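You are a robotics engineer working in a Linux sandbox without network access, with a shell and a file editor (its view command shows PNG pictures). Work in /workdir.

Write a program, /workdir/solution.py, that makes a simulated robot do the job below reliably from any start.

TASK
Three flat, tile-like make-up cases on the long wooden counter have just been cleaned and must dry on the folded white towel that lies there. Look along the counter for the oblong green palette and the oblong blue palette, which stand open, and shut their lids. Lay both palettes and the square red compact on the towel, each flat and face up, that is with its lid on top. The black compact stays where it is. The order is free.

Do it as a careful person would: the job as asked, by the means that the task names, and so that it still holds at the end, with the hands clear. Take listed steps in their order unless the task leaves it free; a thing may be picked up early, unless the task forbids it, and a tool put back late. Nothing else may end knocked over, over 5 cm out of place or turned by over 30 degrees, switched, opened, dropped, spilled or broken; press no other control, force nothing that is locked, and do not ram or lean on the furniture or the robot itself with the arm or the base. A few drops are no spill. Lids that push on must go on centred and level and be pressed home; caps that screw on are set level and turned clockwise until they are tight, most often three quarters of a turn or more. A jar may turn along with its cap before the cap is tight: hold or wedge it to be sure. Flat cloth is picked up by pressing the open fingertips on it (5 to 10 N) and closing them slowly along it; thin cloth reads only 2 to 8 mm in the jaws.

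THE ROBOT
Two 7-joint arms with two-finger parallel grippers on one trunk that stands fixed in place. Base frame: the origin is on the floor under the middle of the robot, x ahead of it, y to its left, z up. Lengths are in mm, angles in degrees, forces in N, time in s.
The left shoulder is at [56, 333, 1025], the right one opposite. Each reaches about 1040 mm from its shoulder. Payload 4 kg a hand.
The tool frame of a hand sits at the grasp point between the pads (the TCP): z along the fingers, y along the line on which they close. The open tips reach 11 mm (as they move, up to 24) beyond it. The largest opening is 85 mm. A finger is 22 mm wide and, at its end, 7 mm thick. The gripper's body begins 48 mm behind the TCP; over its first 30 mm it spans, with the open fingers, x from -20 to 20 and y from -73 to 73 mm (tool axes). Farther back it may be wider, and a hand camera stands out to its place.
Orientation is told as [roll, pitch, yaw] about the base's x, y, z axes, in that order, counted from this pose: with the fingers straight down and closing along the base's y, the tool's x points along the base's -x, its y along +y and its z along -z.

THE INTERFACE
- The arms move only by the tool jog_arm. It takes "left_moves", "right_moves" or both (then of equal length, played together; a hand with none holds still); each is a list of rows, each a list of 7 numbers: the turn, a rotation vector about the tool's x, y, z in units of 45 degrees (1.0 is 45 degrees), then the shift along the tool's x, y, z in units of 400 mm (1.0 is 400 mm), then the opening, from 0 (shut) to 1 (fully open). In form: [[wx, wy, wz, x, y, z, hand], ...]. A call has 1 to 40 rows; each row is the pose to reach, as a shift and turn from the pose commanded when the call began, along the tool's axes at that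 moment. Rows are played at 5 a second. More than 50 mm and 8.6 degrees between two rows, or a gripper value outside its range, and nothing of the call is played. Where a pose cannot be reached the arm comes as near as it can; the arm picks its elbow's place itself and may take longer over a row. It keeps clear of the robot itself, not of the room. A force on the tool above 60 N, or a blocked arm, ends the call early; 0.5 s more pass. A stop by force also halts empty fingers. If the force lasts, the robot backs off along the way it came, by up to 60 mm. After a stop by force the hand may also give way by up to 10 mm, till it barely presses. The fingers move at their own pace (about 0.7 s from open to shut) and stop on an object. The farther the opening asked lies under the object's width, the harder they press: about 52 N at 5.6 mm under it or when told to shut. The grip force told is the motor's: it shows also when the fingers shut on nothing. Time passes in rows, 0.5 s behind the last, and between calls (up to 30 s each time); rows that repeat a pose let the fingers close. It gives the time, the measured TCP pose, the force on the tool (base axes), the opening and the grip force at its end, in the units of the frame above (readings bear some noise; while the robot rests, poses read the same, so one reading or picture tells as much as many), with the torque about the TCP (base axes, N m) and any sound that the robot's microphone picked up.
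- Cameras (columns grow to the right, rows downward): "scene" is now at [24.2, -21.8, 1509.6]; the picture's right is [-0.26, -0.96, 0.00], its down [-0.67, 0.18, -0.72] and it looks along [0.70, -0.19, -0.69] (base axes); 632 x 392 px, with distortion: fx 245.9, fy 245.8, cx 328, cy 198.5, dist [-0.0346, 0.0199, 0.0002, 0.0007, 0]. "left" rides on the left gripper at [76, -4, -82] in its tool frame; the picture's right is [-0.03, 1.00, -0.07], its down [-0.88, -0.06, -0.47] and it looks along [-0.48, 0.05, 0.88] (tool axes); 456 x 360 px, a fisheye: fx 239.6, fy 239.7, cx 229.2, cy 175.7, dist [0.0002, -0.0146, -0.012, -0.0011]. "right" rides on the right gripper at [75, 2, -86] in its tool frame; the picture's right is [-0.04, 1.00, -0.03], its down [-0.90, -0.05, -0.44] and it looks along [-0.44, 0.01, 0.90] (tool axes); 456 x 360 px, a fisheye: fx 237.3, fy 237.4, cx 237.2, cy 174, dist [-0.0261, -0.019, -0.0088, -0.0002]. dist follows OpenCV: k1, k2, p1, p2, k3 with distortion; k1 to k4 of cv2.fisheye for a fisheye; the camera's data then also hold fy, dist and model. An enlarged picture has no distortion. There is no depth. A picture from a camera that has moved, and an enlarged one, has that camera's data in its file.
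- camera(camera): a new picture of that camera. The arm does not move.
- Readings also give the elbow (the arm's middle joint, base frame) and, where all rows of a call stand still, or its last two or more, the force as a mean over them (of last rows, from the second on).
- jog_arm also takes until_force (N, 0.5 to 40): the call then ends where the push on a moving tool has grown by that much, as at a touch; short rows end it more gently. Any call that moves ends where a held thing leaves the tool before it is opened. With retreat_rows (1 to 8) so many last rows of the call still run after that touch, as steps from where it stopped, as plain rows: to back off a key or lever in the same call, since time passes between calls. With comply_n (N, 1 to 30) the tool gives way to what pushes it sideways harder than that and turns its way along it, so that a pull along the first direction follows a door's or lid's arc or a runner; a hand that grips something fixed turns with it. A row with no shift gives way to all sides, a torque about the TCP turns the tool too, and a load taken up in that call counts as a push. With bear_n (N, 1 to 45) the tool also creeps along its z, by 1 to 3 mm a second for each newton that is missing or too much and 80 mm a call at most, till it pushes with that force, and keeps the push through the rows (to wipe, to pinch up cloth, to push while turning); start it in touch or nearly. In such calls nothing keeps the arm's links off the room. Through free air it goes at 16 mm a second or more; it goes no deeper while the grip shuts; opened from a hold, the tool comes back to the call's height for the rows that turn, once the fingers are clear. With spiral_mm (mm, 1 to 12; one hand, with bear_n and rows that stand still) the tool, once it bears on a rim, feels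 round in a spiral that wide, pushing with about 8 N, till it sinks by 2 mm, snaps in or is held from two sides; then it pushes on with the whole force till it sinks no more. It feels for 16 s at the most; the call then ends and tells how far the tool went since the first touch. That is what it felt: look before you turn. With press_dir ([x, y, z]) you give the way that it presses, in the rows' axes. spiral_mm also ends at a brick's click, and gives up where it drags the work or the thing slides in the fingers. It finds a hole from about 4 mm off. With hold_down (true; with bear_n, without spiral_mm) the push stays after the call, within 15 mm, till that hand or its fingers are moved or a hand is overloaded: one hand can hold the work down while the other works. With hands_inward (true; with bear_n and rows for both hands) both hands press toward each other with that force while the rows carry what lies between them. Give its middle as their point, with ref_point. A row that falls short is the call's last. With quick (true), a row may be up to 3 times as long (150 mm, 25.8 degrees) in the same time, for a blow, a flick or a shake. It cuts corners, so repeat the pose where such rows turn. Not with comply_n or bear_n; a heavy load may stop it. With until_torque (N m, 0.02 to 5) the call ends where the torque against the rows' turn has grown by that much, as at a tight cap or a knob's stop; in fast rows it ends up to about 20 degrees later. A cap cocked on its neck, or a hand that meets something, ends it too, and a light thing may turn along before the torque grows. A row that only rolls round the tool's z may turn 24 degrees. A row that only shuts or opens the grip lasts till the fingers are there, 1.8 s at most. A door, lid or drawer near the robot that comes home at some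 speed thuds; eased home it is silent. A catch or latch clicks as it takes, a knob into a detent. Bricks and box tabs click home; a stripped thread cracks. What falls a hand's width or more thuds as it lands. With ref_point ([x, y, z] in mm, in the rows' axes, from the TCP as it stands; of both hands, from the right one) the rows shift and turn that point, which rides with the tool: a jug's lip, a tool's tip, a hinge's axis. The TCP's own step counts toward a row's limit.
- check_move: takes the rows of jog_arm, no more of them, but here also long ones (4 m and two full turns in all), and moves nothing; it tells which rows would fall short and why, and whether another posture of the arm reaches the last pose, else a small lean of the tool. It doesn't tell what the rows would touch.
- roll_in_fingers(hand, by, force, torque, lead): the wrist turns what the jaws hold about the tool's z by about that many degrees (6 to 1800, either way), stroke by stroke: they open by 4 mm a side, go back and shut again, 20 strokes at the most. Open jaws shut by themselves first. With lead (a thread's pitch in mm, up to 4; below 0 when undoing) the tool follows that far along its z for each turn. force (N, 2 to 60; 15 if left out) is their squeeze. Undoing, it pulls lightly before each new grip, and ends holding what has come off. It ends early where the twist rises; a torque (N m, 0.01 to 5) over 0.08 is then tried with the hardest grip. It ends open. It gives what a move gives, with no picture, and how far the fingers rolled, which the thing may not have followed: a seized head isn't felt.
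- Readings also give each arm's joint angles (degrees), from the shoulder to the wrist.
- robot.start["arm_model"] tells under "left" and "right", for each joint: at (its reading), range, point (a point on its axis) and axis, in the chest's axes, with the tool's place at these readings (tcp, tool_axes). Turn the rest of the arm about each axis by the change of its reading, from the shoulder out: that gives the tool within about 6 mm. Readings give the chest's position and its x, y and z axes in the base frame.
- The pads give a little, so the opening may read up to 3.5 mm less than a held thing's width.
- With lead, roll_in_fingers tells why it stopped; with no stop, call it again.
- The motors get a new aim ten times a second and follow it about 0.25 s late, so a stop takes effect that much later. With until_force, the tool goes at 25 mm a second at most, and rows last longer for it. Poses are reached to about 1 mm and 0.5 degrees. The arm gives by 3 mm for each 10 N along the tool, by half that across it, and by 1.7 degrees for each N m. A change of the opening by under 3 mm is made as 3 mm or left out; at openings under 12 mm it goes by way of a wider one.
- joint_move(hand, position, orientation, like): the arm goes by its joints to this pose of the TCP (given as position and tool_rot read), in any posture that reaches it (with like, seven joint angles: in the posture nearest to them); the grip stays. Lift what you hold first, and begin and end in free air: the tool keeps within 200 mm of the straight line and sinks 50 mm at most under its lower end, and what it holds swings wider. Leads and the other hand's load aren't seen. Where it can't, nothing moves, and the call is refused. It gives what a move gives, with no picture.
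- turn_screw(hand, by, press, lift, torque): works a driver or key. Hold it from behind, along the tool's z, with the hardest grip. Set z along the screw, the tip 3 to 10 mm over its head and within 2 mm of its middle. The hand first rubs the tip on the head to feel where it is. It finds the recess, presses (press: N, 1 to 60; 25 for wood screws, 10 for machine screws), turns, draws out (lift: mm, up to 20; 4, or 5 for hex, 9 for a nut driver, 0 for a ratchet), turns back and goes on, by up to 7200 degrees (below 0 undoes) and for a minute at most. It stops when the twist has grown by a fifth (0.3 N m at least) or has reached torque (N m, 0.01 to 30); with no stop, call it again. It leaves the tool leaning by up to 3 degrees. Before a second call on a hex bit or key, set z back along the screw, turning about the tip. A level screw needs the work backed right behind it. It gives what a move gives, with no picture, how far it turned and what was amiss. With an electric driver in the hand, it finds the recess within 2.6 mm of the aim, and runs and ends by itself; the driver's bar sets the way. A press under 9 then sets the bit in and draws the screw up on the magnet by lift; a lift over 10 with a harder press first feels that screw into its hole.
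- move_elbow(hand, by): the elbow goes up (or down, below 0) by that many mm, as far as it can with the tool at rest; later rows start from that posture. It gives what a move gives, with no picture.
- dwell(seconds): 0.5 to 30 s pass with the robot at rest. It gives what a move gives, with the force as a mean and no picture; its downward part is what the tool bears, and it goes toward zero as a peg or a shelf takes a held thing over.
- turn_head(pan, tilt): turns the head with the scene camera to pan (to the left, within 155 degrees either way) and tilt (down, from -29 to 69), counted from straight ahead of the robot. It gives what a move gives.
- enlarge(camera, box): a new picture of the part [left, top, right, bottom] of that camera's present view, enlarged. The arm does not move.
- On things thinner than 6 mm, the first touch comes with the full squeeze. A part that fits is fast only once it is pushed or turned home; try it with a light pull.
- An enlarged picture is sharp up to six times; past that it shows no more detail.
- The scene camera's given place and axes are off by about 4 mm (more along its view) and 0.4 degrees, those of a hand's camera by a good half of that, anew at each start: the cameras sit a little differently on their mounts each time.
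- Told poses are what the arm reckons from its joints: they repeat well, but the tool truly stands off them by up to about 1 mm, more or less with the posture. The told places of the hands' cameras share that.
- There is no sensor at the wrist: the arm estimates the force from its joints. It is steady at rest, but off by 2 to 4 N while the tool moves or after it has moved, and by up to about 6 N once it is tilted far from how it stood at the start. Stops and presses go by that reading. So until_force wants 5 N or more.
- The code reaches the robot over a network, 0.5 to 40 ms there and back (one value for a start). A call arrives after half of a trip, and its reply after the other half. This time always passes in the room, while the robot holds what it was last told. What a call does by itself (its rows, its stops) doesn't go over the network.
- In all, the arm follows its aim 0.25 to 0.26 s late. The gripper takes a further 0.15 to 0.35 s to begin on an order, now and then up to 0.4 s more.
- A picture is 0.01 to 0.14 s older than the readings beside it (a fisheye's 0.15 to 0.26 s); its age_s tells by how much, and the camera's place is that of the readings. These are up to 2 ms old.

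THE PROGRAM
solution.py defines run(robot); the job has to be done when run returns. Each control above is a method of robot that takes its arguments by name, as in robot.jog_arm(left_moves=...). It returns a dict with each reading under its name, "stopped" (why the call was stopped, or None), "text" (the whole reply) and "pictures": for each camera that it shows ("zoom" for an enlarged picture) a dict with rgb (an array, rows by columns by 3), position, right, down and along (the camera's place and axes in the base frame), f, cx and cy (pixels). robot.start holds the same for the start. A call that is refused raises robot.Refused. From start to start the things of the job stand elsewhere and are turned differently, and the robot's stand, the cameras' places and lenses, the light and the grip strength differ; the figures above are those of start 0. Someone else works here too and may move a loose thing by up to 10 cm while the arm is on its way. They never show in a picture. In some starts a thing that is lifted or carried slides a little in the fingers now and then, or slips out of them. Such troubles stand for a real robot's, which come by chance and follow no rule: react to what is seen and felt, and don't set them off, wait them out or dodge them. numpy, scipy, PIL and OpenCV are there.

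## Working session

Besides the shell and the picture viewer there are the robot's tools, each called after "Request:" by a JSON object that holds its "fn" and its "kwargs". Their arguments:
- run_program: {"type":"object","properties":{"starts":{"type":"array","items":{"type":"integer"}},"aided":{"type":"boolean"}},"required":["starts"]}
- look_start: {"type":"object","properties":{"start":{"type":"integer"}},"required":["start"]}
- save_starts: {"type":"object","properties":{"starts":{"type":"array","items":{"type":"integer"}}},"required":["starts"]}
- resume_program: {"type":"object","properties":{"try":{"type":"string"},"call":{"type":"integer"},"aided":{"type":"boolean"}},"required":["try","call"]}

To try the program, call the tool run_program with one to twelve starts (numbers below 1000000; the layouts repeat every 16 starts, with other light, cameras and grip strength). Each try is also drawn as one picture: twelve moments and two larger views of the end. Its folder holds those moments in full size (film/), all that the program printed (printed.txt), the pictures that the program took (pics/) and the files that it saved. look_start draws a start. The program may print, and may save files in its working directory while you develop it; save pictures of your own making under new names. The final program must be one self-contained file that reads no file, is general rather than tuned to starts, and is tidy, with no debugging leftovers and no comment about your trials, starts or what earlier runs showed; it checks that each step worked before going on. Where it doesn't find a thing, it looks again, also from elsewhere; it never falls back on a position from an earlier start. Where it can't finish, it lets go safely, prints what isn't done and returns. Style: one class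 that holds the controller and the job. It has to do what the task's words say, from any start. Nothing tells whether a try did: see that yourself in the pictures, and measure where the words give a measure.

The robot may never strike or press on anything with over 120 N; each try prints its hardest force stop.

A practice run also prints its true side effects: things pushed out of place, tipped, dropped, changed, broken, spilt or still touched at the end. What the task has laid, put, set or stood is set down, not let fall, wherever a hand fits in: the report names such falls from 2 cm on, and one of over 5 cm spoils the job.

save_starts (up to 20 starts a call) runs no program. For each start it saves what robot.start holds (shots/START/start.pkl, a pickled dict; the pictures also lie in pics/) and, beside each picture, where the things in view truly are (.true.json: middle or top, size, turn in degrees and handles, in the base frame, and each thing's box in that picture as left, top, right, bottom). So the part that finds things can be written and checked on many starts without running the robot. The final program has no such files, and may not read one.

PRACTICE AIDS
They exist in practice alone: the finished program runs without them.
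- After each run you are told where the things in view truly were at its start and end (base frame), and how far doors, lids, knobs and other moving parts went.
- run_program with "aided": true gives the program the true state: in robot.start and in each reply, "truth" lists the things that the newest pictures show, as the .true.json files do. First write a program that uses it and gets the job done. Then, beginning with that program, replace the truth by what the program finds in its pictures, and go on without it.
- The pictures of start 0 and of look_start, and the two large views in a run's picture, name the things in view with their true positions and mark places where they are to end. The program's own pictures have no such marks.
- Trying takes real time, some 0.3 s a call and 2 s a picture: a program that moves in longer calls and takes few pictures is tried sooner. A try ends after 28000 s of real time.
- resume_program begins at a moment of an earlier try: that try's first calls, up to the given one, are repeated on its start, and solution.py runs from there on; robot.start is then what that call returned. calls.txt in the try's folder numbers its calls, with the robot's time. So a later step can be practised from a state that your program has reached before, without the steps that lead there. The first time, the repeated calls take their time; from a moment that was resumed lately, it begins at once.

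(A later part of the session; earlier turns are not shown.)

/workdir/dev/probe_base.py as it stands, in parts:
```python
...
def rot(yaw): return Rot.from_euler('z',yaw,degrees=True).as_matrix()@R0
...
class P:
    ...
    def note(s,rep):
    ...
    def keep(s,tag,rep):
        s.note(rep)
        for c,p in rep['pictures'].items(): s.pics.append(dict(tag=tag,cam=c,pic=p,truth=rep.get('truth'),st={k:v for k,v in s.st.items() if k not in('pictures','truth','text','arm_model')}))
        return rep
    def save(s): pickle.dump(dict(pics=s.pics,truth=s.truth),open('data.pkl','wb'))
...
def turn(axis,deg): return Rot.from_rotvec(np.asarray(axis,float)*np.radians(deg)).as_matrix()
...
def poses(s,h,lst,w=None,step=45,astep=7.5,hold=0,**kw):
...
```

```bash
cd /workdir; for s in 4 3; do sed -E 's/ q \[[^]]*\]//; s/None \{\}//; s/ left \[[^]]*\] ->//' runs/005_start$s/printed.txt | head -52 | tr '\n' '|' | sed 's/|   TRUE/ TRUE/g' | tr '|' '\n' | cut -c1-230; echo; done
```

```text
   TRUE 114.1 [616.0, 223.0, 844.0] [643.0, 212.0, 840.0] 69.0 0
21.5 [565.2, 240.2, 951.7] [24.0, 0.1, -111.1] F [0.2, -1.9, -0.5] w 26.5 0.0  TRUE 114.1 [616.0, 223.0, 844.0] [643.0, 212.0, 840.0] 69.0 0
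23.1 [588.3, 234.0, 905.5] [23.9, 0.1, -111.1] F [-1.2, -0.5, -0.7] w 26.5 0.1  TRUE 114.1 [616.0, 223.0, 844.0] [643.0, 212.0, 840.0] 69.0 0
24.3 [588.1, 234.0, 905.3] [24.0, 0.1, -111.1] F [-1.1, -0.6, -0.3] w 4.8 86.7  TRUE 113.8 [616.0, 222.0, 844.0] [643.0, 212.0, 840.0] 69.0 0
25.1 [587.7, 234.3, 908.0] [24.1, -0.4, -111.1] F [-0.7, -1.6, -3.4] w 4.8 86.6  TRUE 113.8 [616.0, 222.0, 847.0] [643.0, 212.0, 843.0] 69.0 0
26.7 [586.9, 253.3, 906.0] [24.4, 0.2, -100.8] F [0.3, -2.8, -1.6] w 4.8 87.3  TRUE 113.9 [617.0, 247.0, 846.0] [646.0, 241.0, 842.0] 79.0 1
28.4 [612.9, 248.2, 912.4] [-0.1, 0.0, -100.9] F [-1.2, -1.7, -0.6] w 4.8 86.8  TRUE 90.1 [616.0, 247.0, 845.0] [644.0, 242.0, 840.0] 79.0 0
29.9 [631.7, 245.8, 910.1] [-15.2, 0.0, -100.9] F [-1.1, -0.9, -1.1] w 4.8 85.7  TRUE 74.9 [617.0, 248.0, 844.0] [645.0, 243.0, 840.0] 79.0 0
31.3 [639.7, 242.0, 907.3] [-23.3, 0.0, -101.3] F [-0.8, 0.4, -0.8] w 4.8 86.7  TRUE 67.0 [616.0, 246.0, 844.0] [644.0, 241.0, 840.0] 79.0 0
32.6 [639.9, 242.9, 907.6] [-23.2, 0.0, -101.4] F [-0.5, -1.7, -1.7] w 18.0 0.2  TRUE 66.9 [616.0, 247.0, 844.0] [644.0, 242.0, 840.0] 79.0 0
33.3 [638.9, 243.0, 908.8] [-23.2, 0.0, -101.4] F [0.5, -0.2, -1.0] w 18.0 0.0  TRUE 66.9 [616.0, 247.0, 844.0] [644.0, 242.0, 840.0] 79.0 0
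34.8 [640.3, 243.7, 947.0] [-0.2, 0.1, -100.8] F [0.7, -0.4, -2.1] w 0.0 72.6 
37.0 [651.2, 240.1, 904.6] [-0.3, 0.1, -100.8] F [-0.3, -1.1, 0.4] w 0.0 71.1  TRUE 40.9 [596.0, 251.0, 844.0] [625.0, 245.0, 840.0] 79.0 0
38.3 [658.0, 239.8, 896.0] [0.2, -0.3, -101.3] F [0.6, 0.6, 0.9] w 0.0 71.3  TRUE 40.9 [596.0, 251.0, 844.0] [625.0, 245.0, 840.0] 79.0 0
39.7 [662.4, 239.6, 884.7] [0.1, 0.2, -100.8] F [0.4, -0.5, -0.4] w 0.0 72.0  TRUE 40.9 [596.0, 251.0, 844.0] [625.0, 245.0, 840.0] 79.0 0
41.0 [663.7, 238.1, 877.4] [0.2, 0.2, -100.8] F [0.4, -1.5, 0.1] w 0.0 71.7  TRUE 40.9 [596.0, 251.0, 844.0] [625.0, 245.0, 840.0] 79.0 0
42.4 [662.8, 239.5, 874.4] [-0.2, -0.4, -101.2] F [0.7, -0.8, 0.0] w 0.0 71.6  TRUE 40.9 [596.0, 251.0, 844.0] [625.0, 245.0, 840.0] 79.0 0
43.8 [662.8, 238.6, 873.1] [0.1, 0.2, -101.2] F [0.9, -1.0, 0.5] w 0.0 71.5  TRUE 40.9 [596.0, 251.0, 844.0] [625.0, 245.0, 840.0] 79.0 0
45.1 [663.0, 238.7, 871.0] [-0.3, 0.1, -100.7] F [-0.3, -1.6, 0.1] w 0.0 71.5  TRUE 40.9 [596.0, 251.0, 844.0] [625.0, 245.0, 840.0] 79.0 0
46.5 [663.7, 239.2, 867.6] [0.4, -0.3, -101.2] F [-0.2, -2.0, -0.7] w 0.0 71.3  TRUE 40.9 [596.0, 251.0, 844.0] [625.0, 245.0, 840.0] 79.0 0
47.9 [663.0, 238.6, 865.6] [-0.2, 0.1, -101.2] F [-0.3, -1.4, -0.1] w 0.0 71.5  TRUE 39.7 [595.0, 251.0, 844.0] [624.0, 245.0, 840.0] 79.0 0
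49.0 [662.8, 238.8, 968.3] [0.1, 0.1, -100.9] F [0.7, -0.8, -2.2] w 77.9 0.3  TRUE 39.7 [595.0, 251.0, 844.0] [624.0, 245.0, 840.0] 79.0 0
50.4 [615.0, 240.3, 898.4] [0.2, 19.7, -100.9] F [0.2, -0.9, 0.2] w 77.9 0.0  TRUE 39.7 [595.0, 251.0, 844.0] [624.0, 245.0, 840.0] 79.0 0
54.6 [614.7, 240.7, 851.6] [-0.1, 20.1, -100.9] F [1.0, -2.2, 3.4] w 77.9 0.3 stopped in row 18 (left hand): the force on the tool changed by as much as was asked; the commanded pose now lies on the row's line, as far along as the
tip z 834.7985973629322 836.0
55.4 [614.3, 240.2, 859.7] [-0.1, 20.1, -100.9] F [1.4, -1.5, -0.5] w 77.9 0.1 
56.7 [615.1, 239.8, 860.9] [-0.2, 20.2, -101.3] F [1.0, -1.5, 4.1] w 59.8 67.7  TRUE 19.3 [590.0, 254.0, 844.0] [618.0, 247.0, 840.0] 77.0 1
58.5 [614.2, 241.6, 971.4] [0.1, 19.6, -101.0] F [0.1, -0.1, -0.6] w 59.8 86.1  TRUE 19.3 [589.0, 255.0, 954.0] [617.0, 249.0, 950.0] 77.0 1
62.7 [567.5, -64.7, 972.4] [-0.4, 20.1, 145.0] F [0.8, 0.2, -3.5] w 59.8 86.1 

   TRUE 112.4 [597.0, 277.0, 839.0] [568.0, 289.0, 835.0] -113.0 0
17.7 [612.4, 288.9, 1022.7] [-19.9, -1.7, -118.2] F [0.4, -0.1, 0.8] w 25.9 0.1  TRUE 112.4 [597.0, 277.0, 839.0] [568.0, 289.0, 835.0] -113.0 0
20.4 [624.4, 265.2, 904.7] [-22.5, -0.2, -112.9] F [-0.6, 1.9, 1.5] w 25.9 0.1  TRUE 112.4 [597.0, 277.0, 839.0] [568.0, 289.0, 835.0] -113.0 0
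21.7 [624.4, 266.1, 905.0] [-22.2, 0.4, -113.0] F [1.5, 1.3, 1.1] w 5.1 68.5  TRUE 112.6 [596.0, 277.0, 839.0] [568.0, 289.0, 835.0] -113.0 0
22.4 [623.3, 265.1, 907.9] [-22.4, -0.2, -113.0] F [1.9, 1.6, -1.5] w 5.1 67.9  TRUE 115.0 [595.0, 275.0, 842.0] [566.0, 287.0, 837.0] -113.0 2
23.9 [626.6, 295.1, 905.4] [-22.4, 0.0, -103.0] F [0.6, -0.5, 2.1] w 5.1 68.0  TRUE 112.6 [597.0, 301.0, 840.0] [567.0, 307.0, 835.0] -103.0 0
25.5 [598.7, 301.6, 911.4] [-0.3, 0.4, -103.0] F [0.8, -1.0, 2.4] w 5.1 69.2  TRUE 90.6 [596.0, 301.0, 839.0] [565.0, 308.0, 835.0] -103.0 0
27.0 [581.2, 305.6, 910.2] [15.3, 0.0, -103.3] F [1.2, -1.0, 2.5] w 5.1 68.3  TRUE 74.9 [597.0, 301.0, 840.0] [567.0, 308.0, 835.0] -103.0 0
28.6 [566.0, 309.1, 904.7] [28.1, 0.0, -102.8] F [0.6, -2.8, 3.1] w 5.1 68.6  TRUE 62.0 [597.0, 301.0, 840.0] [567.0, 308.0, 835.0] -103.0 0
29.8 [565.8, 309.4, 902.5] [27.8, -0.4, -102.8] F [-0.3, -1.4, 1.4] w 17.9 0.1  TRUE 61.1 [597.0, 301.0, 839.0] [566.0, 308.0, 835.0] -103.0 0
30.9 [549.5, 313.1, 934.6] [27.9, 0.1, -103.2] F [0.5, -1.1, -0.3] w 17.9 0.1  TRUE 61.1 [597.0, 301.0, 839.0] [566.0, 308.0, 835.0] -103.0 0
32.6 [571.9, 308.0, 945.9] [0.1, -0.1, -103.0] F [-1.2, -0.2, -0.5] w 0.0 56.8 
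34.8 [559.4, 310.8, 902.9] [0.2, -0.2, -102.9] F [0.1, 0.7, 2.0] w 0.0 56.8  TRUE 33.4 [614.0, 297.0, 839.0] [583.0, 305.0, 835.0] -103.0 0
36.1 [551.7, 312.1, 893.2] [0.1, 0.3, -102.9] F [-0.2, 1.2, 3.2] w 0.0 56.6  TRUE 23.5 [614.0, 298.0, 839.0] [583.0, 305.0, 835.0] -103.0 0
37.4 [547.4, 313.2, 880.3] [-0.5, 0.2, -102.9] F [1.1, 0.7, 1.5] w 0.0 56.2  TRUE 11.8 [614.0, 297.0, 839.0] [584.0, 305.0, 835.0] -103.0 0
38.8 [545.8, 314.1, 873.3] [0.1, -0.2, -102.9] F [0.1, 0.5, 2.1] w 0.0 56.7  TRUE 5.8 [614.0, 297.0, 839.0] [584.0, 304.0, 835.0] -103.0 0
40.1 [546.9, 314.1, 870.2] [0.1, -0.2, -103.4] F [-0.2, -0.8, 2.9] w 0.0 56.8  TRUE 3.5 [614.0, 297.0, 839.0] [584.0, 304.0, 835.0] -103.0 0
41.5 [546.9, 313.2, 869.8] [0.2, 0.4, -102.9] F [-0.2, 0.9, 6.0] w 0.0 56.6  TRUE 3.2 [614.0, 297.0, 839.0] [584.0, 304.0, 835.0] -103.0 0
42.8 [547.0, 313.5, 869.1] [0.2, -0.2, -102.9] F [-2.3, 0.4, 11.7] w 0.0 56.2  TRUE 2.7 [615.0, 297.0, 839.0] [584.0, 304.0, 835.0] -103.0 0
44.4 [544.5, 313.9, 865.0] [0.0, -0.2, -102.9] F [-4.5, 1.4, 14.6] w 0.0 56.5  TRUE 0.7 [611.0, 298.0, 853.0] [583.0, 304.0, 842.0] -103.0 13
45.9 [546.0, 313.7, 862.7] [-0.1, 0.0, -103.2] F [-5.6, 0.3, 17.0] w 0.0 56.8 None {'heard': 'click'}
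    TEXT ['heard: click'] TRUE -0.0 [609.0, 298.0, 864.0] [583.0, 304.0, 847.0] -103.0 24
47.1 [547.4, 313.8, 954.5] [-0.5, 0.3, -103.2] F [0.0, -0.5, 0.0] w 78.4 0.1  TRUE -0.0 [617.0, 296.0, 839.0] [587.0, 303.0, 835.0] -103.0 0
48.3 [586.8, 296.5, 892.6] [0.3, 19.7, -102.7] F [1.0, 1.1, 2.0] w 78.7 0.0  TRUE -0.0 [617.0, 296.0, 839.0] [587.0, 303.0, 835.0] -103.0 0
52.4 [585.4, 296.4, 846.6] [0.0, 20.4, -102.9] F [0.6, 1.1, 2.7] w 78.7 0.2 stopped in row 18 (left hand): the force on the tool changed by as much as was asked; the commanded pose now lies on the row's line, as far along as the t
tip z 829.7985973629322 830.0
53.1 [585.4, 297.2, 852.2] [0.2, 19.9, -102.9] F [-0.4, 0.3, -0.7] w 78.4 0.0 
54.3 [585.6, 296.0, 853.9] [-0.4, 19.8, -103.0] F [0.3, 0.6, 2.9] w 67.2 71.0  TRUE -0.0 [620.0, 296.0, 839.0] [590.0, 303.0, 835.0] -103.0 0
56.0 [585.4, 297.5, 966.0] [0.2, 19.8, -103.3] F [1.1, 0.9, -1.1] w 67.2 71.2  TRUE -0.0 [620.0, 297.0, 952.0] [590.0, 304.0, 947.0] -104.0 1
```

```bash
cd /workdir; cat dev/probe_base.py > solution.py; cat >> solution.py <<'EOF'
def run(robot):
    s=P(robot)
    try: go(s,robot)
    finally: s.save()
def go(s,robot):
    s.note(robot.joint_move(hand='left',position=[280,640,1120],orientation=[0,0,180],like=[-55,5,0,90,0,85,55]))
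    s.note(robot.joint_move(hand='right',position=[280,-640,1120],orientation=[0,0,180],like=[-55,5,0,90,0,85,55]))
    s.note(robot.turn_head(pan=0,tilt=46))
    rep=s.keep('scene',robot.camera(camera='scene')); T=rep['truth']; c=rep['pictures']['scene']
    t=c['cy']-.27*c['f']; b=c['cy']+.29*c['f']
    for l in (0,208,416): s.keep('tile',robot.enlarge(camera='scene',box=[l,int(t),l+216,int(b)]))
    for x in (520,620):
        s.poses('left',[([x,360,1090],rot(180))],hold=1); s.keep('height',robot.enlarge(camera='left',box=[70,10,390,230]))
    for o in T:
        if o['name'] in('eye shadow palette','powder compact'):
            c=np.array(o['centre'])+np.r_[np.random.randn(2)*6,10]; h='left' if c[1]>-100 else 'right'
            az=np.degrees(np.arctan2(c[1]-(330 if h=='left' else -330),c[0]-60))
            R=rot(180+az)@turn([0,1,0],20)
            s.poses(h,[(c-R@[35,0,165],R)],hold=1)
            s.keep('hover',robot.enlarge(camera=h,box=[110,15,350,215])); s.pics[-1]['target']=o
    s.keep('fish',robot.camera(camera='left'))
EOF
```

```text
(no output)
```

Request:
{"fn": "run_program", "kwargs": {"starts": [0,1,2,3,4,5,6,7], "aided": true}}

```text
start 0: the program ran to its end; ended at 26 s after 18 calls; force stops 0; side effects: none; picture: runs/006_start0/film.png
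truly, at the start (base frame, mm): green eye shadow palette lid middle [583.0, 275.0, 877.0], turned to 104.2 degrees (shut 0.0, open 115.0); eye shadow palette middle [586.0, 238.0, 846.0], turned 4.0 degrees; folded bath towel middle [668.0, -128.0, 886.0]; blue eye shadow palette lid middle [694.0, 296.0, 879.0], turned to 92.9 degrees (shut 0.0, open 115.0); eye shadow palette middle [724.0, 307.0, 846.0], turned 110.0 degrees; powder compact middle [621.0, -479.0, 847.0], turned 97.0 degrees
truly, at the end (base frame, mm): green eye shadow palette lid middle [583.0, 275.0, 877.0], turned to 104.2 degrees (shut 0.0, open 115.0); eye shadow palette middle [586.0, 238.0, 846.0], turned 4.0 degrees; folded bath towel middle [668.0, -128.0, 886.0]; blue eye shadow palette lid middle [694.0, 296.0, 879.0], turned to 92.9 degrees (shut 0.0, open 115.0); eye shadow palette middle [724.0, 307.0, 846.0], turned 110.0 degrees; powder compact middle [621.0, -479.0, 847.0], turned 97.0 degrees; red powder compact lid middle [621.0, -479.0, 854.0], turned to -0.0 degrees (shut 0.0, open 115.0); black powder compact lid middle [682.0, -560.0, 854.0], turned to -0.0 degrees (shut 0.0, open 115.0); practice nail stand middle [811.0, 331.0, 856.0], turned 105.0 degrees; powder compact middle [683.0, -560.0, 847.0], turned -89.0 degrees; practice nail stand middle [815.0, 449.0, 856.0], turned 115.0 degrees; hairbrush middle [855.0, 175.0, 858.0], turned 52.0 degrees; nail gel pot middle [875.0, 496.0, 855.0], turned 38.0 degrees; hair roller middle [859.0, -416.0, 874.0], turned 91.0 degrees; cleansing sponge middle [843.0, -566.0, 857.0]; brush pot middle [846.0, 570.0, 885.0], turned 81.0 degrees
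truly, parts that move: green eye shadow palette lid turns from 0 (shut) to 115 (open) degrees: 104.2 at the start, 104.2 to 104.2 on the way, 104.2 at the end; blue eye shadow palette lid turns from 0 (shut) to 115 (open) degrees: 92.9 at the start, 92.9 to 92.9 on the way, 92.9 at the end; nail lamp tray slides from 0 (shut) to 110 (open) mm: 0 at the start, 0 to 0 on the way, 0 at the end; red powder compact lid turns from 0 (shut) to 115 (open) degrees: -0 at the start, -0 to -0 on the way, -0 at the end; black powder compact lid turns from 0 (shut) to 115 (open) degrees: -0 at the start, -0 to -0 on the way, -0 at the end
18.7 left [ 520.  360. 1090.] -> [521.1, 360.4, 1091.1] [-0.1, 0.2, -179.6] F [-0.6, 0.2, -0.1] w 85.1 0.0 q [-11.1, 21.1, -11.2, 72.5, 4.1, 86.6, 0.0] None {}
20.0 left [ 620.  360. 1090.] -> [620.3, 359.5, 1089.1] [0.4, -0.3, 179.8] F [1.0, 1.7, -1.1] w 85.1 0.0 q [-7.3, 37.0, -9.8, 46.8, 5.5, 96.9, 0.3] None {}
21.9 left [481.9 252.1 999.1] -> [481.4, 252.6, 999.8] [-0.2, 20.2, 169.5] F [0.0, 2.3, -0.3] w 85.1 0.1 q [-4.6, 7.1, -16.6, 112.3, 3.9, 40.7, -3.5] None {}
23.4 left [627.5 306.9 999.1] -> [628.7, 307.5, 998.6] [0.0, 20.1, 177.4] F [-1.7, -0.6, -1.5] w 85.1 0.1 q [-6.8, 25.0, -13.2, 87.8, 8.2, 48.0, -6.0] None {}
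25.7 right [ 536.2 -455.9 1000.1] -> [536.0, -455.9, 998.9] [0.2, 19.9, 165.5] F [0.8, 0.8, 0.9] w 85.1 0.0 q [-17.9, 14.8, -3.7, 102.1, 1.7, 43.3, -1.1] None {}

start 1: the program ran to its end; ended at 30 s after 18 calls; force stops 0; side effects: none; picture: runs/006_start1/film.png
truly, at the start (base frame, mm): green eye shadow palette lid middle [567.0, 140.0, 871.0], turned to 100.0 degrees (shut 0.0, open 115.0); eye shadow palette middle [572.0, 177.0, 837.0], turned 173.0 degrees; folded bath towel middle [658.0, -64.0, 877.0]; blue eye shadow palette lid middle [551.0, 471.0, 871.0], turned to 100.0 degrees (shut 0.0, open 115.0); eye shadow palette middle [589.0, 470.0, 837.0], turned 89.0 degrees; powder compact middle [724.0, -367.0, 837.0], turned 50.0 degrees; practice nail stand middle [767.0, 401.0, 847.0], turned 40.0 degrees; practice nail stand middle [762.0, 510.0, 847.0], turned 99.0 degrees; powder brush middle [789.0, 644.0, 912.0], turned 105.0 degrees; nail gel brush middle [804.0, 639.0, 901.0], turned 81.0 degrees; brush pot middle [792.0, 632.0, 876.0], turned 105.0 degrees; hairbrush middle [806.0, 205.0, 849.0], turned 94.0 degrees
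truly, at the end (base frame, mm): green eye shadow palette lid middle [567.0, 140.0, 871.0], turned to 100.0 degrees (shut 0.0, open 115.0); eye shadow palette middle [572.0, 177.0, 837.0], turned 173.0 degrees; folded bath towel middle [658.0, -64.0, 877.0]; blue eye shadow palette lid middle [551.0, 471.0, 871.0], turned to 100.0 degrees (shut 0.0, open 115.0); eye shadow palette middle [589.0, 470.0, 837.0], turned 89.0 degrees; powder compact middle [724.0, -367.0, 837.0], turned 50.0 degrees; red powder compact lid middle [724.0, -367.0, 844.0], turned to -0.0 degrees (shut 0.0, open 115.0); black powder compact lid middle [704.0, -501.0, 844.0], turned to -0.0 degrees (shut 0.0, open 115.0); powder compact middle [704.0, -501.0, 837.0], turned -84.0 degrees; hair roller middle [869.0, -343.0, 865.0], turned 96.0 degrees; practice nail stand middle [762.0, 510.0, 847.0], turned 99.0 degrees; cleansing sponge middle [864.0, -494.0, 847.0]; practice nail stand middle [767.0, 401.0, 847.0], turned 40.0 degrees; powder brush middle [789.0, 644.0, 912.0], turned 105.0 degrees; brush pot middle [792.0, 632.0, 876.0], turned 105.0 degrees; nail gel brush middle [804.0, 639.0, 901.0], turned 81.0 degrees
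truly, parts that move: green eye shadow palette lid turns from 0 (shut) to 115 (open) degrees: 100 at the start, 100 to 100 on the way, 100 at the end; blue eye shadow palette lid turns from 0 (shut) to 115 (open) degrees: 100 at the start, 100 to 100 on the way, 100 at the end; red powder compact lid turns from 0 (shut) to 115 (open) degrees: -0 at the start, -0 to -0 on the way, -0 at the end; black powder compact lid turns from 0 (shut) to 115 (open) degrees: -0 at the start, -0 to -0 on the way, -0 at the end
20.4 left [ 520.  360. 1090.] -> [518.4, 358.1, 1089.2] [0.0, -0.3, 179.9] F [0.0, 0.1, 1.2] w 85.3 0.1 q [-10.7, 21.0, -10.9, 72.9, 3.9, 86.8, 0.4] None {}
21.8 left [ 620.  360. 1090.] -> [620.2, 360.2, 1090.5] [0.1, -0.1, 179.8] F [0.7, -1.2, 1.0] w 85.3 0.1 q [-7.0, 36.9, -9.3, 46.7, 5.6, 96.9, 0.3] None {}
23.9 left [478.1 198.1 990.1] -> [478.3, 197.9, 988.9] [-0.1, 20.2, 162.4] F [-1.2, 0.7, 0.7] w 85.3 0.2 q [1.3, 9.4, -18.5, 112.0, 5.7, 39.0, -5.3] None {}
26.0 left [501.6 448.6 990.1] -> [501.9, 449.2, 990.4] [-0.3, 19.9, -165.3] F [-0.8, 0.3, 0.4] w 85.3 0.0 q [-17.8, 11.0, -3.1, 108.8, 1.2, 40.3, -0.7] None {}
29.7 right [ 626.6 -359.4  990.1] -> [627.1, -362.0, 989.7] [-0.1, 19.9, 176.6] F [-0.6, 1.2, 0.6] w 85.3 0.1 q [-8.8, 25.0, -7.9, 89.0, 4.9, 46.5, -3.9] None {}

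start 2: the program ran to its end; ended at 24 s after 20 calls; force stops 0; side effects: none; picture: runs/006_start2/film.png
truly, at the start (base frame, mm): green eye shadow palette lid middle [569.0, 108.0, 867.0], turned to 111.2 degrees (shut 0.0, open 115.0); eye shadow palette middle [586.0, 71.0, 837.0], turned 26.0 degrees; folded bath towel middle [650.0, -197.0, 877.0]; blue eye shadow palette lid middle [675.0, 385.0, 867.0], turned to 114.9 degrees (shut 0.0, open 115.0); eye shadow palette middle [709.0, 360.0, 837.0], turned 54.0 degrees; powder compact middle [707.0, -525.0, 838.0], turned -167.0 degrees
truly, at the end (base frame, mm): green eye shadow palette lid middle [569.0, 108.0, 867.0], turned to 111.2 degrees (shut 0.0, open 115.0); eye shadow palette middle [586.0, 71.0, 837.0], turned 26.0 degrees; folded bath towel middle [650.0, -197.0, 877.0]; blue eye shadow palette lid middle [675.0, 385.0, 867.0], turned to 114.9 degrees (shut 0.0, open 115.0); eye shadow palette middle [709.0, 360.0, 837.0], turned 54.0 degrees; powder compact middle [707.0, -525.0, 838.0], turned -167.0 degrees; black powder compact lid middle [626.0, -644.0, 846.0], turned to -0.0 degrees (shut 0.0, open 115.0); powder compact middle [627.0, -644.0, 838.0], turned -94.0 degrees; red powder compact lid middle [707.0, -525.0, 846.0], turned to -0.0 degrees (shut 0.0, open 115.0); practice nail stand middle [836.0, 341.0, 847.0], turned 71.0 degrees; practice nail stand middle [833.0, 241.0, 847.0], turned 102.0 degrees; cleansing sponge middle [786.0, -665.0, 848.0]; nail gel pot middle [884.0, 397.0, 846.0], turned 97.0 degrees; hair roller middle [815.0, -516.0, 865.0], turned 86.0 degrees; hairbrush middle [812.0, 92.0, 849.0], turned 114.0 degrees;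 powder brush middle [914.0, 506.0, 912.0], turned 129.0 degrees
truly, parts that move: green eye shadow palette lid turns from 0 (shut) to 115 (open) degrees: 111.2 at the start, 111.2 to 111.2 on the way, 111.2 at the end; blue eye shadow palette lid turns from 0 (shut) to 115 (open) degrees: 114.9 at the start, 114.9 to 114.9 on the way, 114.9 at the end; black powder compact lid turns from 0 (shut) to 115 (open) degrees: -0 at the start, -0 to -0 on the way, -0 at the end; grooming counter second top drawer slides from 0 (shut) to 480 (open) mm: 0 at the start, 0 to 0 on the way, 0 at the end; nail lamp short key slides from 0 (shut) to 3 (open) mm: -0 at the start, -0 to -0 on the way, -0 at the end; red powder compact lid turns from 0 (shut) to 115 (open) degrees: -0 at the start, -0 to -0 on the way, -0 at the end
14.6 left [ 520.  360. 1090.] -> [520.9, 360.9, 1089.4] [0.0, -0.1, -179.7] F [-1.0, 0.0, 0.3] w 85.1 0.1 q [-11.5, 21.3, -11.6, 72.6, 4.2, 86.7, 0.0] None {}
16.0 left [ 620.  360. 1090.] -> [619.5, 359.6, 1089.4] [0.0, -0.1, 179.9] F [-1.5, 0.6, -0.5] w 85.1 0.1 q [-7.3, 36.6, -10.1, 47.4, 6.1, 96.5, 0.0] None {}
18.1 left [510.2 106.  990.1] -> [510.2, 105.8, 989.9] [0.0, 19.8, 153.5] F [-2.1, -0.7, 0.7] w 85.1 0.0 q [11.0, 18.0, -19.9, 100.7, 10.0, 42.9, -8.6] None {}
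20.3 left [625.9 352.4 990.1] -> [625.9, 353.3, 989.9] [0.1, 20.1, -177.9] F [-1.4, -0.8, 0.1] w 85.1 0.0 q [-9.7, 24.8, -10.4, 89.4, 6.5, 46.2, -4.8] None {}
23.0 right [ 618.2 -500.1  991.1] -> [618.7, -500.4, 991.3] [0.1, 20.1, 162.9] F [-0.9, -0.8, 0.6] w 85.1 0.2 q [-17.7, 26.4, -1.0, 86.0, 0.8, 47.5, -0.6] None {}
24.3 right [ 544.1 -592.2  991.1] -> [543.9, -593.6, 991.1] [0.1, 20.3, 151.6] F [0.0, -0.3, 0.3] w 85.1 0.2 q [-26.9, 22.1, 2.6, 92.9, -1.7, 44.8, 1.8] None {}

start 3: the program ran to its end; ended at 27 s after 18 calls; force stops 0; side effects: none; picture: runs/006_start3/film.png
truly, at the start (base frame, mm): green eye shadow palette lid middle [610.0, 271.0, 867.0], turned to 112.4 degrees (shut 0.0, open 115.0); eye shadow palette middle [568.0, 289.0, 835.0], turned -113.0 degrees; folded bath towel middle [624.0, -172.0, 874.0]; blue eye shadow palette lid middle [660.0, 470.0, 871.0], turned to 91.4 degrees (shut 0.0, open 115.0); eye shadow palette middle [641.0, 441.0, 835.0], turned -34.0 degrees; powder compact middle [615.0, -458.0, 835.0], turned -176.0 degrees
truly, at the end (base frame, mm): green eye shadow palette lid middle [610.0, 271.0, 867.0], turned to 112.4 degrees (shut 0.0, open 115.0); eye shadow palette middle [568.0, 289.0, 835.0], turned -113.0 degrees; folded bath towel middle [624.0, -172.0, 874.0]; blue eye shadow palette lid middle [660.0, 470.0, 871.0], turned to 91.4 degrees (shut 0.0, open 115.0); eye shadow palette middle [641.0, 441.0, 835.0], turned -34.0 degrees; powder compact middle [615.0, -458.0, 835.0], turned -176.0 degrees; red powder compact lid middle [615.0, -458.0, 843.0], turned to -0.0 degrees (shut 0.0, open 115.0); black powder compact lid middle [644.0, -570.0, 843.0], turned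 to -0.0 degrees (shut 0.0, open 115.0); powder compact middle [645.0, -570.0, 835.0], turned -92.0 degrees; practice nail stand middle [832.0, 439.0, 844.0], turned 69.0 degrees; hair roller middle [829.0, -436.0, 862.0], turned 88.0 degrees; practice nail stand middle [818.0, 316.0, 844.0], turned 93.0 degrees; cleansing sponge middle [804.0, -585.0, 845.0]; brush pot middle [858.0, 553.0, 873.0], turned 71.0 degrees; powder brush middle [861.0, 565.0, 909.0], turned 71.0 degrees; nail gel brush middle [871.0, 552.0, 898.0], turned 47.0 degrees
truly, parts that move: green eye shadow palette lid turns from 0 (shut) to 115 (open) degrees: 112.4 at the start, 112.4 to 112.4 on the way, 112.4 at the end; blue eye shadow palette lid turns from 0 (shut) to 115 (open) degrees: 91.4 at the start, 91.4 to 91.4 on the way, 91.4 at the end; red powder compact lid turns from 0 (shut) to 115 (open) degrees: -0 at the start, -0 to -0 on the way, -0 at the end; black powder compact lid turns from 0 (shut) to 115 (open) degrees: -0 at the start, -0 to -0 on the way, -0 at the end
17.7 left [ 520.  360. 1090.] -> [519.9, 360.0, 1090.3] [-0.1, 0.0, 180.0] F [-2.2, 0.2, 0.1] w 85.1 0.1 q [-9.5, 20.9, -8.8, 72.8, 3.2, 86.5, 1.1] None {}
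19.1 left [ 620.  360. 1090.] -> [619.7, 360.6, 1090.0] [-0.1, -0.1, 180.0] F [-0.5, -0.3, -0.1] w 85.1 0.0 q [-6.3, 36.5, -7.4, 47.1, 4.6, 96.6, 0.8] None {}
21.7 left [489.  301.2 988.1] -> [489.9, 299.8, 988.4] [0.2, 20.0, 176.2] F [0.0, -0.7, 0.4] w 85.1 0.1 q [-8.6, 8.3, -13.9, 113.1, 3.4, 38.9, -3.3] None {}
23.4 left [545.6 430.  988.1] -> [545.6, 431.1, 988.3] [0.1, 20.2, -168.4] F [-1.0, -1.1, -0.5] w 85.1 0.1 q [-17.0, 15.9, -6.2, 102.9, 2.5, 41.2, -1.8] None {}
26.5 right [ 529.5 -437.1  988.1] -> [528.6, -437.0, 988.2] [-0.2, 19.8, 167.4] F [-1.6, 1.0, 0.7] w 85.1 0.1 q [-16.6, 14.1, -4.1, 105.2, 1.1, 40.9, -0.4] None {}

start 4: the program ran to its end; ended at 29 s after 18 calls; force stops 0; side effects: none; picture: runs/006_start4/film.png
truly, at the start (base frame, mm): green eye shadow palette lid middle [603.0, 228.0, 870.0], turned to 114.1 degrees (shut 0.0, open 115.0); eye shadow palette middle [643.0, 212.0, 840.0], turned 69.0 degrees; folded bath towel middle [612.0, -158.0, 880.0]; blue eye shadow palette lid middle [667.0, 587.0, 873.0], turned to 97.3 degrees (shut 0.0, open 115.0); eye shadow palette middle [698.0, 601.0, 840.0], turned 114.0 degrees; powder compact middle [535.0, -410.0, 840.0], turned 18.0 degrees
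truly, at the end (base frame, mm): green eye shadow palette lid middle [603.0, 228.0, 870.0], turned to 114.1 degrees (shut 0.0, open 115.0); eye shadow palette middle [643.0, 212.0, 840.0], turned 69.0 degrees; folded bath towel middle [612.0, -158.0, 880.0]; blue eye shadow palette lid middle [667.0, 587.0, 873.0], turned to 97.3 degrees (shut 0.0, open 115.0); eye shadow palette middle [698.0, 601.0, 840.0], turned 114.0 degrees; powder compact middle [535.0, -410.0, 840.0], turned 18.0 degrees; red powder compact lid middle [535.0, -411.0, 847.0], turned to -0.0 degrees (shut 0.0, open 115.0); practice nail stand middle [819.0, 418.0, 850.0], turned 55.0 degrees; black powder compact lid middle [638.0, -582.0, 847.0], turned to -0.0 degrees (shut 0.0, open 115.0); powder compact middle [639.0, -582.0, 840.0], turned -92.0 degrees; ring middle [869.0, 720.0, 842.0], turned 88.0 degrees; powder brush middle [943.0, 535.0, 915.0], turned 117.0 degrees; nail gel pot middle [906.0, 425.0, 848.0], turned 123.0 degrees; brush pot middle [949.0, 524.0, 879.0], turned 117.0 degrees; nail gel brush middle [959.0, 533.0, 904.0], turned 93.0 degrees; practice nail stand middle [839.0, 307.0, 850.0], turned 64.0 degrees
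truly, parts that move: green eye shadow palette lid turns from 0 (shut) to 115 (open) degrees: 114.1 at the start, 114.1 to 114.1 on the way, 114.1 at the end; blue eye shadow palette lid turns from 0 (shut) to 115 (open) degrees: 97.3 at the start, 97.3 to 97.3 on the way, 97.3 at the end; red powder compact lid turns from 0 (shut) to 115 (open) degrees: -0 at the start, -0 to -0 on the way, -0 at the end; nail lamp short key slides from 0 (shut) to 3 (open) mm: -0 at the start, -0 to -0 on the way, -0 at the end; grooming counter second top drawer slides from 0 (shut) to 480 (open) mm: 0 at the start, 0 to 0 on the way, 0 at the end; black powder compact lid turns from 0 (shut) to 115 (open) degrees: -0 at the start, -0 to -0 on the way, -0 at the end
20.9 left [ 520.  360. 1090.] -> [520.7, 360.4, 1090.6] [0.0, 0.2, -180.0] F [0.3, -0.3, -1.4] w 85.3 0.0 q [-10.9, 21.0, -10.7, 72.7, 3.8, 86.5, 0.6] None {}
22.3 left [ 620.  360. 1090.] -> [619.6, 360.0, 1089.6] [0.0, -0.1, -180.0] F [-0.9, -1.2, -0.2] w 85.3 0.1 q [-7.0, 36.6, -9.2, 47.3, 5.5, 96.5, 0.2] None {}
24.1 left [542.8 229.4 993.1] -> [542.5, 229.5, 993.8] [0.3, 20.1, 168.5] F [-0.2, -0.4, -1.3] w 85.3 0.1 q [-0.4, 15.8, -15.0, 102.4, 6.5, 42.3, -5.8] None {}
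26.6 left [618.3 560.9 993.1] -> [619.7, 561.0, 994.0] [-0.1, 20.0, -157.6] F [0.5, -1.5, -0.8] w 85.3 0.0 q [-24.4, 29.1, -3.1, 81.0, 2.2, 49.9, -1.5] None {}
29.1 right [ 448.  -393.9  993.1] -> [448.3, -394.4, 993.0] [0.0, 19.8, 170.8] F [-0.5, -0.1, -0.7] w 85.3 0.1 q [-22.9, 3.0, -13.7, 117.9, 1.0, 39.4, -0.5] None {}

start 5: the program ran to its end; ended at 30 s after 18 calls; force stops 0; side effects: none; picture: runs/006_start5/film.png
truly, at the start (base frame, mm): green eye shadow palette lid middle [589.0, 353.0, 887.0], turned to 100.0 degrees (shut 0.0, open 115.0); eye shadow palette middle [572.0, 318.0, 851.0], turned -26.0 degrees; folded bath towel middle [651.0, -85.0, 891.0]; blue eye shadow palette lid middle [549.0, 421.0, 885.0], turned to 109.7 degrees (shut 0.0, open 115.0); eye shadow palette middle [532.0, 463.0, 851.0], turned -159.0 degrees; powder compact middle [755.0, -336.0, 852.0], turned 101.0 degrees
truly, at the end (base frame, mm): green eye shadow palette lid middle [589.0, 353.0, 887.0], turned to 100.0 degrees (shut 0.0, open 115.0); eye shadow palette middle [572.0, 318.0, 851.0], turned -26.0 degrees; folded bath towel middle [651.0, -85.0, 891.0]; blue eye shadow palette lid middle [549.0, 421.0, 885.0], turned to 109.7 degrees (shut 0.0, open 115.0); eye shadow palette middle [532.0, 463.0, 851.0], turned -159.0 degrees; powder compact middle [755.0, -336.0, 852.0], turned 101.0 degrees; red powder compact lid middle [755.0, -335.0, 859.0], turned to -0.0 degrees (shut 0.0, open 115.0); black powder compact lid middle [704.0, -527.0, 859.0], turned to -0.0 degrees (shut 0.0, open 115.0); hair roller middle [869.0, -369.0, 879.0], turned 96.0 degrees; powder compact middle [704.0, -527.0, 852.0], turned -84.0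 degrees; cleansing sponge middle [864.0, -520.0, 861.0]; straightener arm middle [932.0, -171.0, 895.0], turned to 9.0 degrees (shut 9.0, open 0.0); practice nail stand middle [762.0, 475.0, 861.0], turned 148.0 degrees; practice nail stand middle [771.0, 381.0, 861.0], turned 81.0 degrees; practice hair swatch middle [886.0, -95.0, 848.0], its own corners [[969.0, -107.0, 848.0], [966.0, -77.0, 848.0], [804.0, -87.0, 848.0], [808.0, -116.0, 848.0]], 100% lying open; heat mat middle [949.0, -170.0, 849.0], turned 96.0 degrees
truly, parts that move: green eye shadow palette lid turns from 0 (shut) to 115 (open) degrees: 100 at the start, 100 to 100 on the way, 100 at the end; blue eye shadow palette lid turns from 0 (shut) to 115 (open) degrees: 109.7 at the start, 109.7 to 109.7 on the way, 109.7 at the end; nail lamp long key slides from 0 (shut) to 3 (open) mm: -0 at the start, -0 to -0 on the way, -0 at the end; nail lamp tray slides from 0 (shut) to 110 (open) mm: 0 at the start, 0 to 0 on the way, 0 at the end; red powder compact lid turns from 0 (shut) to 115 (open) degrees: -0 at the start, -0 to -0 on the way, -0 at the end; black powder compact lid turns from 0 (shut) to 115 (open) degrees: -0 at the start, -0 to -0 on the way, -0 at the end; straightener arm turns from 9 (shut) to 0 (open) degrees: 9 at the start, 9 to 9 on the way, 9 at the end
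21.3 left [ 520.  360. 1090.] -> [520.2, 361.1, 1089.7] [-0.1, 0.1, 180.0] F [0.5, 2.3, 0.5] w 85.3 0.1 q [-10.5, 20.9, -10.1, 72.9, 3.6, 86.4, 0.9] None {}
22.8 left [ 620.  360. 1090.] -> [619.9, 360.0, 1089.0] [-0.1, -0.3, -179.9] F [2.2, 0.4, 0.6] w 85.3 0.0 q [-7.6, 37.0, -11.1, 46.8, 6.8, 97.0, -0.5] None {}
25.3 left [ 487.1  323.5 1004.1] -> [487.6, 322.8, 1004.2] [0.1, 19.8, 179.2] F [2.0, 0.1, 3.2] w 85.3 0.0 q [-12.2, 6.8, -14.3, 111.4, 2.8, 42.2, -2.6] None {}
26.7 left [ 444.8  442.4 1004.1] -> [445.1, 442.4, 1004.1] [0.4, 20.2, -163.7] F [3.7, -0.2, 2.4] w 85.3 0.0 q [-22.1, 2.7, -5.4, 116.0, -0.3, 41.2, 0.6] None {}
29.9 right [ 660.8 -335.  1005.1] -> [660.7, -335.1, 1004.1] [-0.1, 19.8, 179.4] F [-0.5, -1.0, -0.4] w 85.3 0.1 q [-5.8, 28.4, -8.1, 80.4, 5.3, 51.6, -3.8] None {}

start 6: the program ran to its end; ended at 29 s after 18 calls; force stops 0; side effects: none; picture: runs/006_start6/film.png
truly, at the start (base frame, mm): green eye shadow palette lid middle [596.0, 345.0, 884.0], turned to 93.4 degrees (shut 0.0, open 115.0); eye shadow palette middle [562.0, 345.0, 849.0], turned -90.0 degrees; folded bath towel middle [621.0, -139.0, 889.0]; blue eye shadow palette lid middle [686.0, 327.0, 885.0], turned to 89.0 degrees (shut 0.0, open 115.0); eye shadow palette middle [706.0, 352.0, 849.0], turned 142.0 degrees; powder compact middle [557.0, -454.0, 850.0], turned 178.0 degrees; practice nail stand middle [786.0, 419.0, 859.0], turned 105.0 degrees; powder brush middle [810.0, 564.0, 924.0], turned 113.0 degrees; brush pot middle [815.0, 553.0, 888.0], turned 113.0 degrees; nail gel brush middle [826.0, 562.0, 913.0], turned 89.0 degrees; practice nail stand middle [794.0, 317.0, 859.0], turned 113.0 degrees; hairbrush middle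 [768.0, 159.0, 861.0], turned 137.0 degrees
truly, at the end (base frame, mm): green eye shadow palette lid middle [596.0, 345.0, 884.0], turned to 93.4 degrees (shut 0.0, open 115.0); eye shadow palette middle [562.0, 345.0, 849.0], turned -90.0 degrees; folded bath towel middle [621.0, -139.0, 889.0]; blue eye shadow palette lid middle [686.0, 327.0, 885.0], turned to 89.0 degrees (shut 0.0, open 115.0); eye shadow palette middle [706.0, 352.0, 849.0], turned 142.0 degrees; powder compact middle [557.0, -454.0, 850.0], turned 178.0 degrees; red powder compact lid middle [557.0, -453.0, 858.0], turned to -0.0 degrees (shut 0.0, open 115.0); practice nail stand middle [794.0, 317.0, 859.0], turned 113.0 degrees; practice nail stand middle [786.0, 419.0, 859.0], turned 105.0 degrees; hairbrush middle [768.0, 159.0, 861.0], turned 137.0 degrees; black powder compact lid middle [645.0, -581.0, 858.0], turned to -0.0 degrees (shut 0.0, open 115.0); powder compact middle [645.0, -581.0, 850.0], turned -90.0 degrees; powder brush middle [810.0, 564.0, 924.0], turned 113.0 degrees; brush pot middle [815.0, 553.0, 888.0], turned 113.0 degrees; nail gel brush middle [826.0, 562.0, 913.0], turned 89.0 degrees; nail gel pot middle [913.0, 446.0, 857.0], turned 52.0 degrees
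truly, parts that move: green eye shadow palette lid turns from 0 (shut) to 115 (open) degrees: 93.4 at the start, 93.4 to 93.4 on the way, 93.4 at the end; blue eye shadow palette lid turns from 0 (shut) to 115 (open) degrees: 89 at the start, 89 to 89 on the way, 89 at the end; red powder compact lid turns from 0 (shut) to 115 (open) degrees: -0 at the start, -0 to -0 on the way, -0 at the end; grooming counter second top drawer slides from 0 (shut) to 480 (open) mm: 0 at the start, 0 to 0 on the way, 0 at the end; nail lamp tray slides from 0 (shut) to 110 (open) mm: 0 at the start, 0 to 0 on the way, 0 at the end; black powder compact lid turns from 0 (shut) to 115 (open) degrees: -0 at the start, -0 to -0 on the way, -0 at the end
20.5 left [ 520.  360. 1090.] -> [517.4, 359.3, 1089.9] [0.2, -0.2, 179.8] F [-1.0, -0.6, -1.1] w 85.3 0.0 q [-11.4, 20.9, -11.5, 73.1, 3.8, 86.6, 0.6] None {}
21.8 left [ 620.  360. 1090.] -> [620.0, 359.4, 1088.8] [-0.3, -0.1, 179.8] F [-0.9, -0.8, 1.2] w 85.3 0.1 q [-7.0, 36.8, -9.8, 47.1, 6.2, 96.6, 0.0] None {}
24.4 left [ 472.   347.5 1002.1] -> [473.3, 346.3, 1001.8] [0.1, 20.1, -177.3] F [0.0, -0.5, 0.7] w 85.3 0.1 q [-13.1, 4.8, -11.5, 114.3, 1.8, 40.9, -2.0] None {}
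26.2 left [ 619.6  343.9 1002.1] -> [619.4, 343.3, 1002.4] [0.0, 20.0, -178.9] F [-1.8, -0.6, 0.8] w 85.3 0.0 q [-8.7, 23.3, -10.2, 89.3, 5.9, 47.8, -4.3] None {}
28.5 right [ 476.3 -438.4 1003.1] -> [477.5, -439.3, 1002.0] [0.2, 20.1, 164.9] F [0.5, -0.8, 0.9] w 85.3 0.1 q [-21.4, 6.9, -7.6, 111.6, 2.2, 41.5, -2.4] None {}

start 7: the program ran to its end; ended at 24 s after 18 calls; force stops 0; side effects: none; picture: runs/006_start7/film.png
truly, at the start (base frame, mm): green eye shadow palette lid middle [580.0, 116.0, 868.0], turned to 97.4 degrees (shut 0.0, open 115.0); eye shadow palette middle [547.0, 124.0, 836.0], turned -103.0 degrees; folded bath towel middle [688.0, -158.0, 876.0]; blue eye shadow palette lid middle [725.0, 459.0, 868.0], turned to 97.1 degrees (shut 0.0, open 115.0); eye shadow palette middle [699.0, 481.0, 836.0], turned -130.0 degrees; powder compact middle [624.0, -488.0, 837.0], turned -149.0 degrees; practice nail stand middle [781.0, 426.0, 846.0], turned 72.0 degrees; practice nail stand middle [811.0, 316.0, 846.0], turned 137.0 degrees; hairbrush middle [808.0, 157.0, 848.0], turned 138.0 degrees; powder brush middle [814.0, 575.0, 911.0], turned 97.0 degrees; brush pot middle [815.0, 563.0, 875.0], turned 97.0 degrees; nail gel brush middle [828.0, 568.0, 900.0], turned 73.0 degrees
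truly, at the end (base frame, mm): green eye shadow palette lid middle [580.0, 116.0, 868.0], turned to 97.4 degrees (shut 0.0, open 115.0); eye shadow palette middle [547.0, 124.0, 836.0], turned -103.0 degrees; folded bath towel middle [688.0, -158.0, 876.0]; blue eye shadow palette lid middle [725.0, 459.0, 868.0], turned to 97.1 degrees (shut 0.0, open 115.0); eye shadow palette middle [699.0, 481.0, 836.0], turned -130.0 degrees; powder compact middle [624.0, -488.0, 837.0], turned -149.0 degrees; red powder compact lid middle [623.0, -488.0, 845.0], turned to -0.0 degrees (shut 0.0, open 115.0); practice nail stand middle [781.0, 426.0, 846.0], turned 72.0 degrees; powder brush middle [814.0, 575.0, 911.0], turned 97.0 degrees; brush pot middle [815.0, 563.0, 875.0], turned 97.0 degrees; nail gel brush middle [828.0, 568.0, 900.0], turned 73.0 degrees; black powder compact lid middle [739.0, -595.0, 845.0], turned to -0.0 degrees (shut 0.0, open 115.0); powder compact middle [739.0, -595.0, 837.0], turned -84.0 degrees; practice nail stand middle [811.0, 316.0, 846.0], turned 137.0 degrees; nail gel pot middle [897.0, 507.0, 844.0], turned 96.0 degrees; ring middle [780.0, 726.0, 838.0], turned 96.0 degrees
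truly, parts that move: green eye shadow palette lid turns from 0 (shut) to 115 (open) degrees: 97.4 at the start, 97.4 to 97.4 on the way, 97.4 at the end; blue eye shadow palette lid turns from 0 (shut) to 115 (open) degrees: 97.1 at the start, 97.1 to 97.1 on the way, 97.1 at the end; grooming counter second top drawer slides from 0 (shut) to 480 (open) mm: 0 at the start, 0 to 0 on the way, 0 at the end; red powder compact lid turns from 0 (shut) to 115 (open) degrees: -0 at the start, -0 to -0 on the way, -0 at the end; black powder compact lid turns from 0 (shut) to 115 (open) degrees: -0 at the start, -0 to -0 on the way, -0 at the end
14.5 left [ 520.  360. 1090.] -> [520.0, 361.7, 1089.5] [-0.1, 0.1, -179.6] F [-1.2, 0.4, -0.3] w 85.2 0.1 q [-11.3, 21.0, -11.1, 72.9, 4.0, 86.4, 0.2] None {}
15.8 left [ 620.  360. 1090.] -> [620.4, 358.8, 1089.5] [-0.1, -0.3, 179.9] F [0.4, 0.4, -1.5] w 85.2 0.0 q [-6.9, 37.0, -9.7, 46.6, 5.9, 97.1, 0.0] None {}
18.8 left [465.9 157.  989.1] -> [467.2, 157.1, 989.1] [0.0, 20.4, 156.7] F [0.3, -1.5, -0.2] w 85.2 0.0 q [4.6, 10.0, -21.0, 111.5, 6.5, 38.9, -5.7] None {}
21.2 left [610.2 459.6 989.1] -> [609.5, 460.1, 989.3] [-0.2, 20.0, -166.6] F [0.0, -0.4, 0.0] w 85.2 0.0 q [-17.7, 24.4, -6.3, 89.8, 4.3, 46.0, -3.5] None {}
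23.7 right [ 536.1 -467.2  990.1] -> [537.1, -468.0, 989.8] [-0.3, 20.0, 163.6] F [-0.1, 3.0, -1.4] w 85.2 0.0 q [-19.2, 15.8, -3.4, 102.5, 1.2, 41.7, -1.0] None {}
```

```bash
cd /workdir; python3 -c "
import cv2,numpy as np,pickle
rows=[]
for s in range(8):
    d=pickle.load(open(f'runs/006_start{s}/data.pkl','rb'))
    ims=[p['pic']['rgb'] for p in d['pics'] if p['tag']=='height'][1:]+[p['pic']['rgb'] for p in d['pics'] if p['tag']=='hover'][:3]
    if s==0: print([(p['tag'],p['pic']['rgb'].shape,p['pic']['f'],p['pic']['cx'],p['pic']['cy']) for p in d['pics']])
    rows.append(np.hstack([cv2.resize(i,(230,230),interpolation=cv2.INTER_AREA) for i in ims]))
cv2.imwrite('v/a.png',np.hstack([np.vstack(rows[:4]),np.vstack(rows[4:])])[:,:,::-1])
"
```

```text
[('scene', (392, 632, 3), 245.9, 328.0, 198.5), ('tile', (389, 632, 3), 687.0, 920.0, 189.0), ('tile', (389, 632, 3), 691.9, 350.7, 189.0), ('tile', (389, 632, 3), 689.5, -235.7, 189.0), ('height', (456, 456, 3), 217.0, 225.8, 316.3), ('height', (456, 456, 3), 217.0, 225.8, 316.3), ('hover', (456, 456, 3), 336.6, 225.9, 350.2), ('hover', (456, 456, 3), 336.6, 225.9, 350.2), ('hover', (456, 456, 3), 319.0, 246.3, 350.6), ('fish', (360, 456, 3), 239.6, 229.2, 175.7)]
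```

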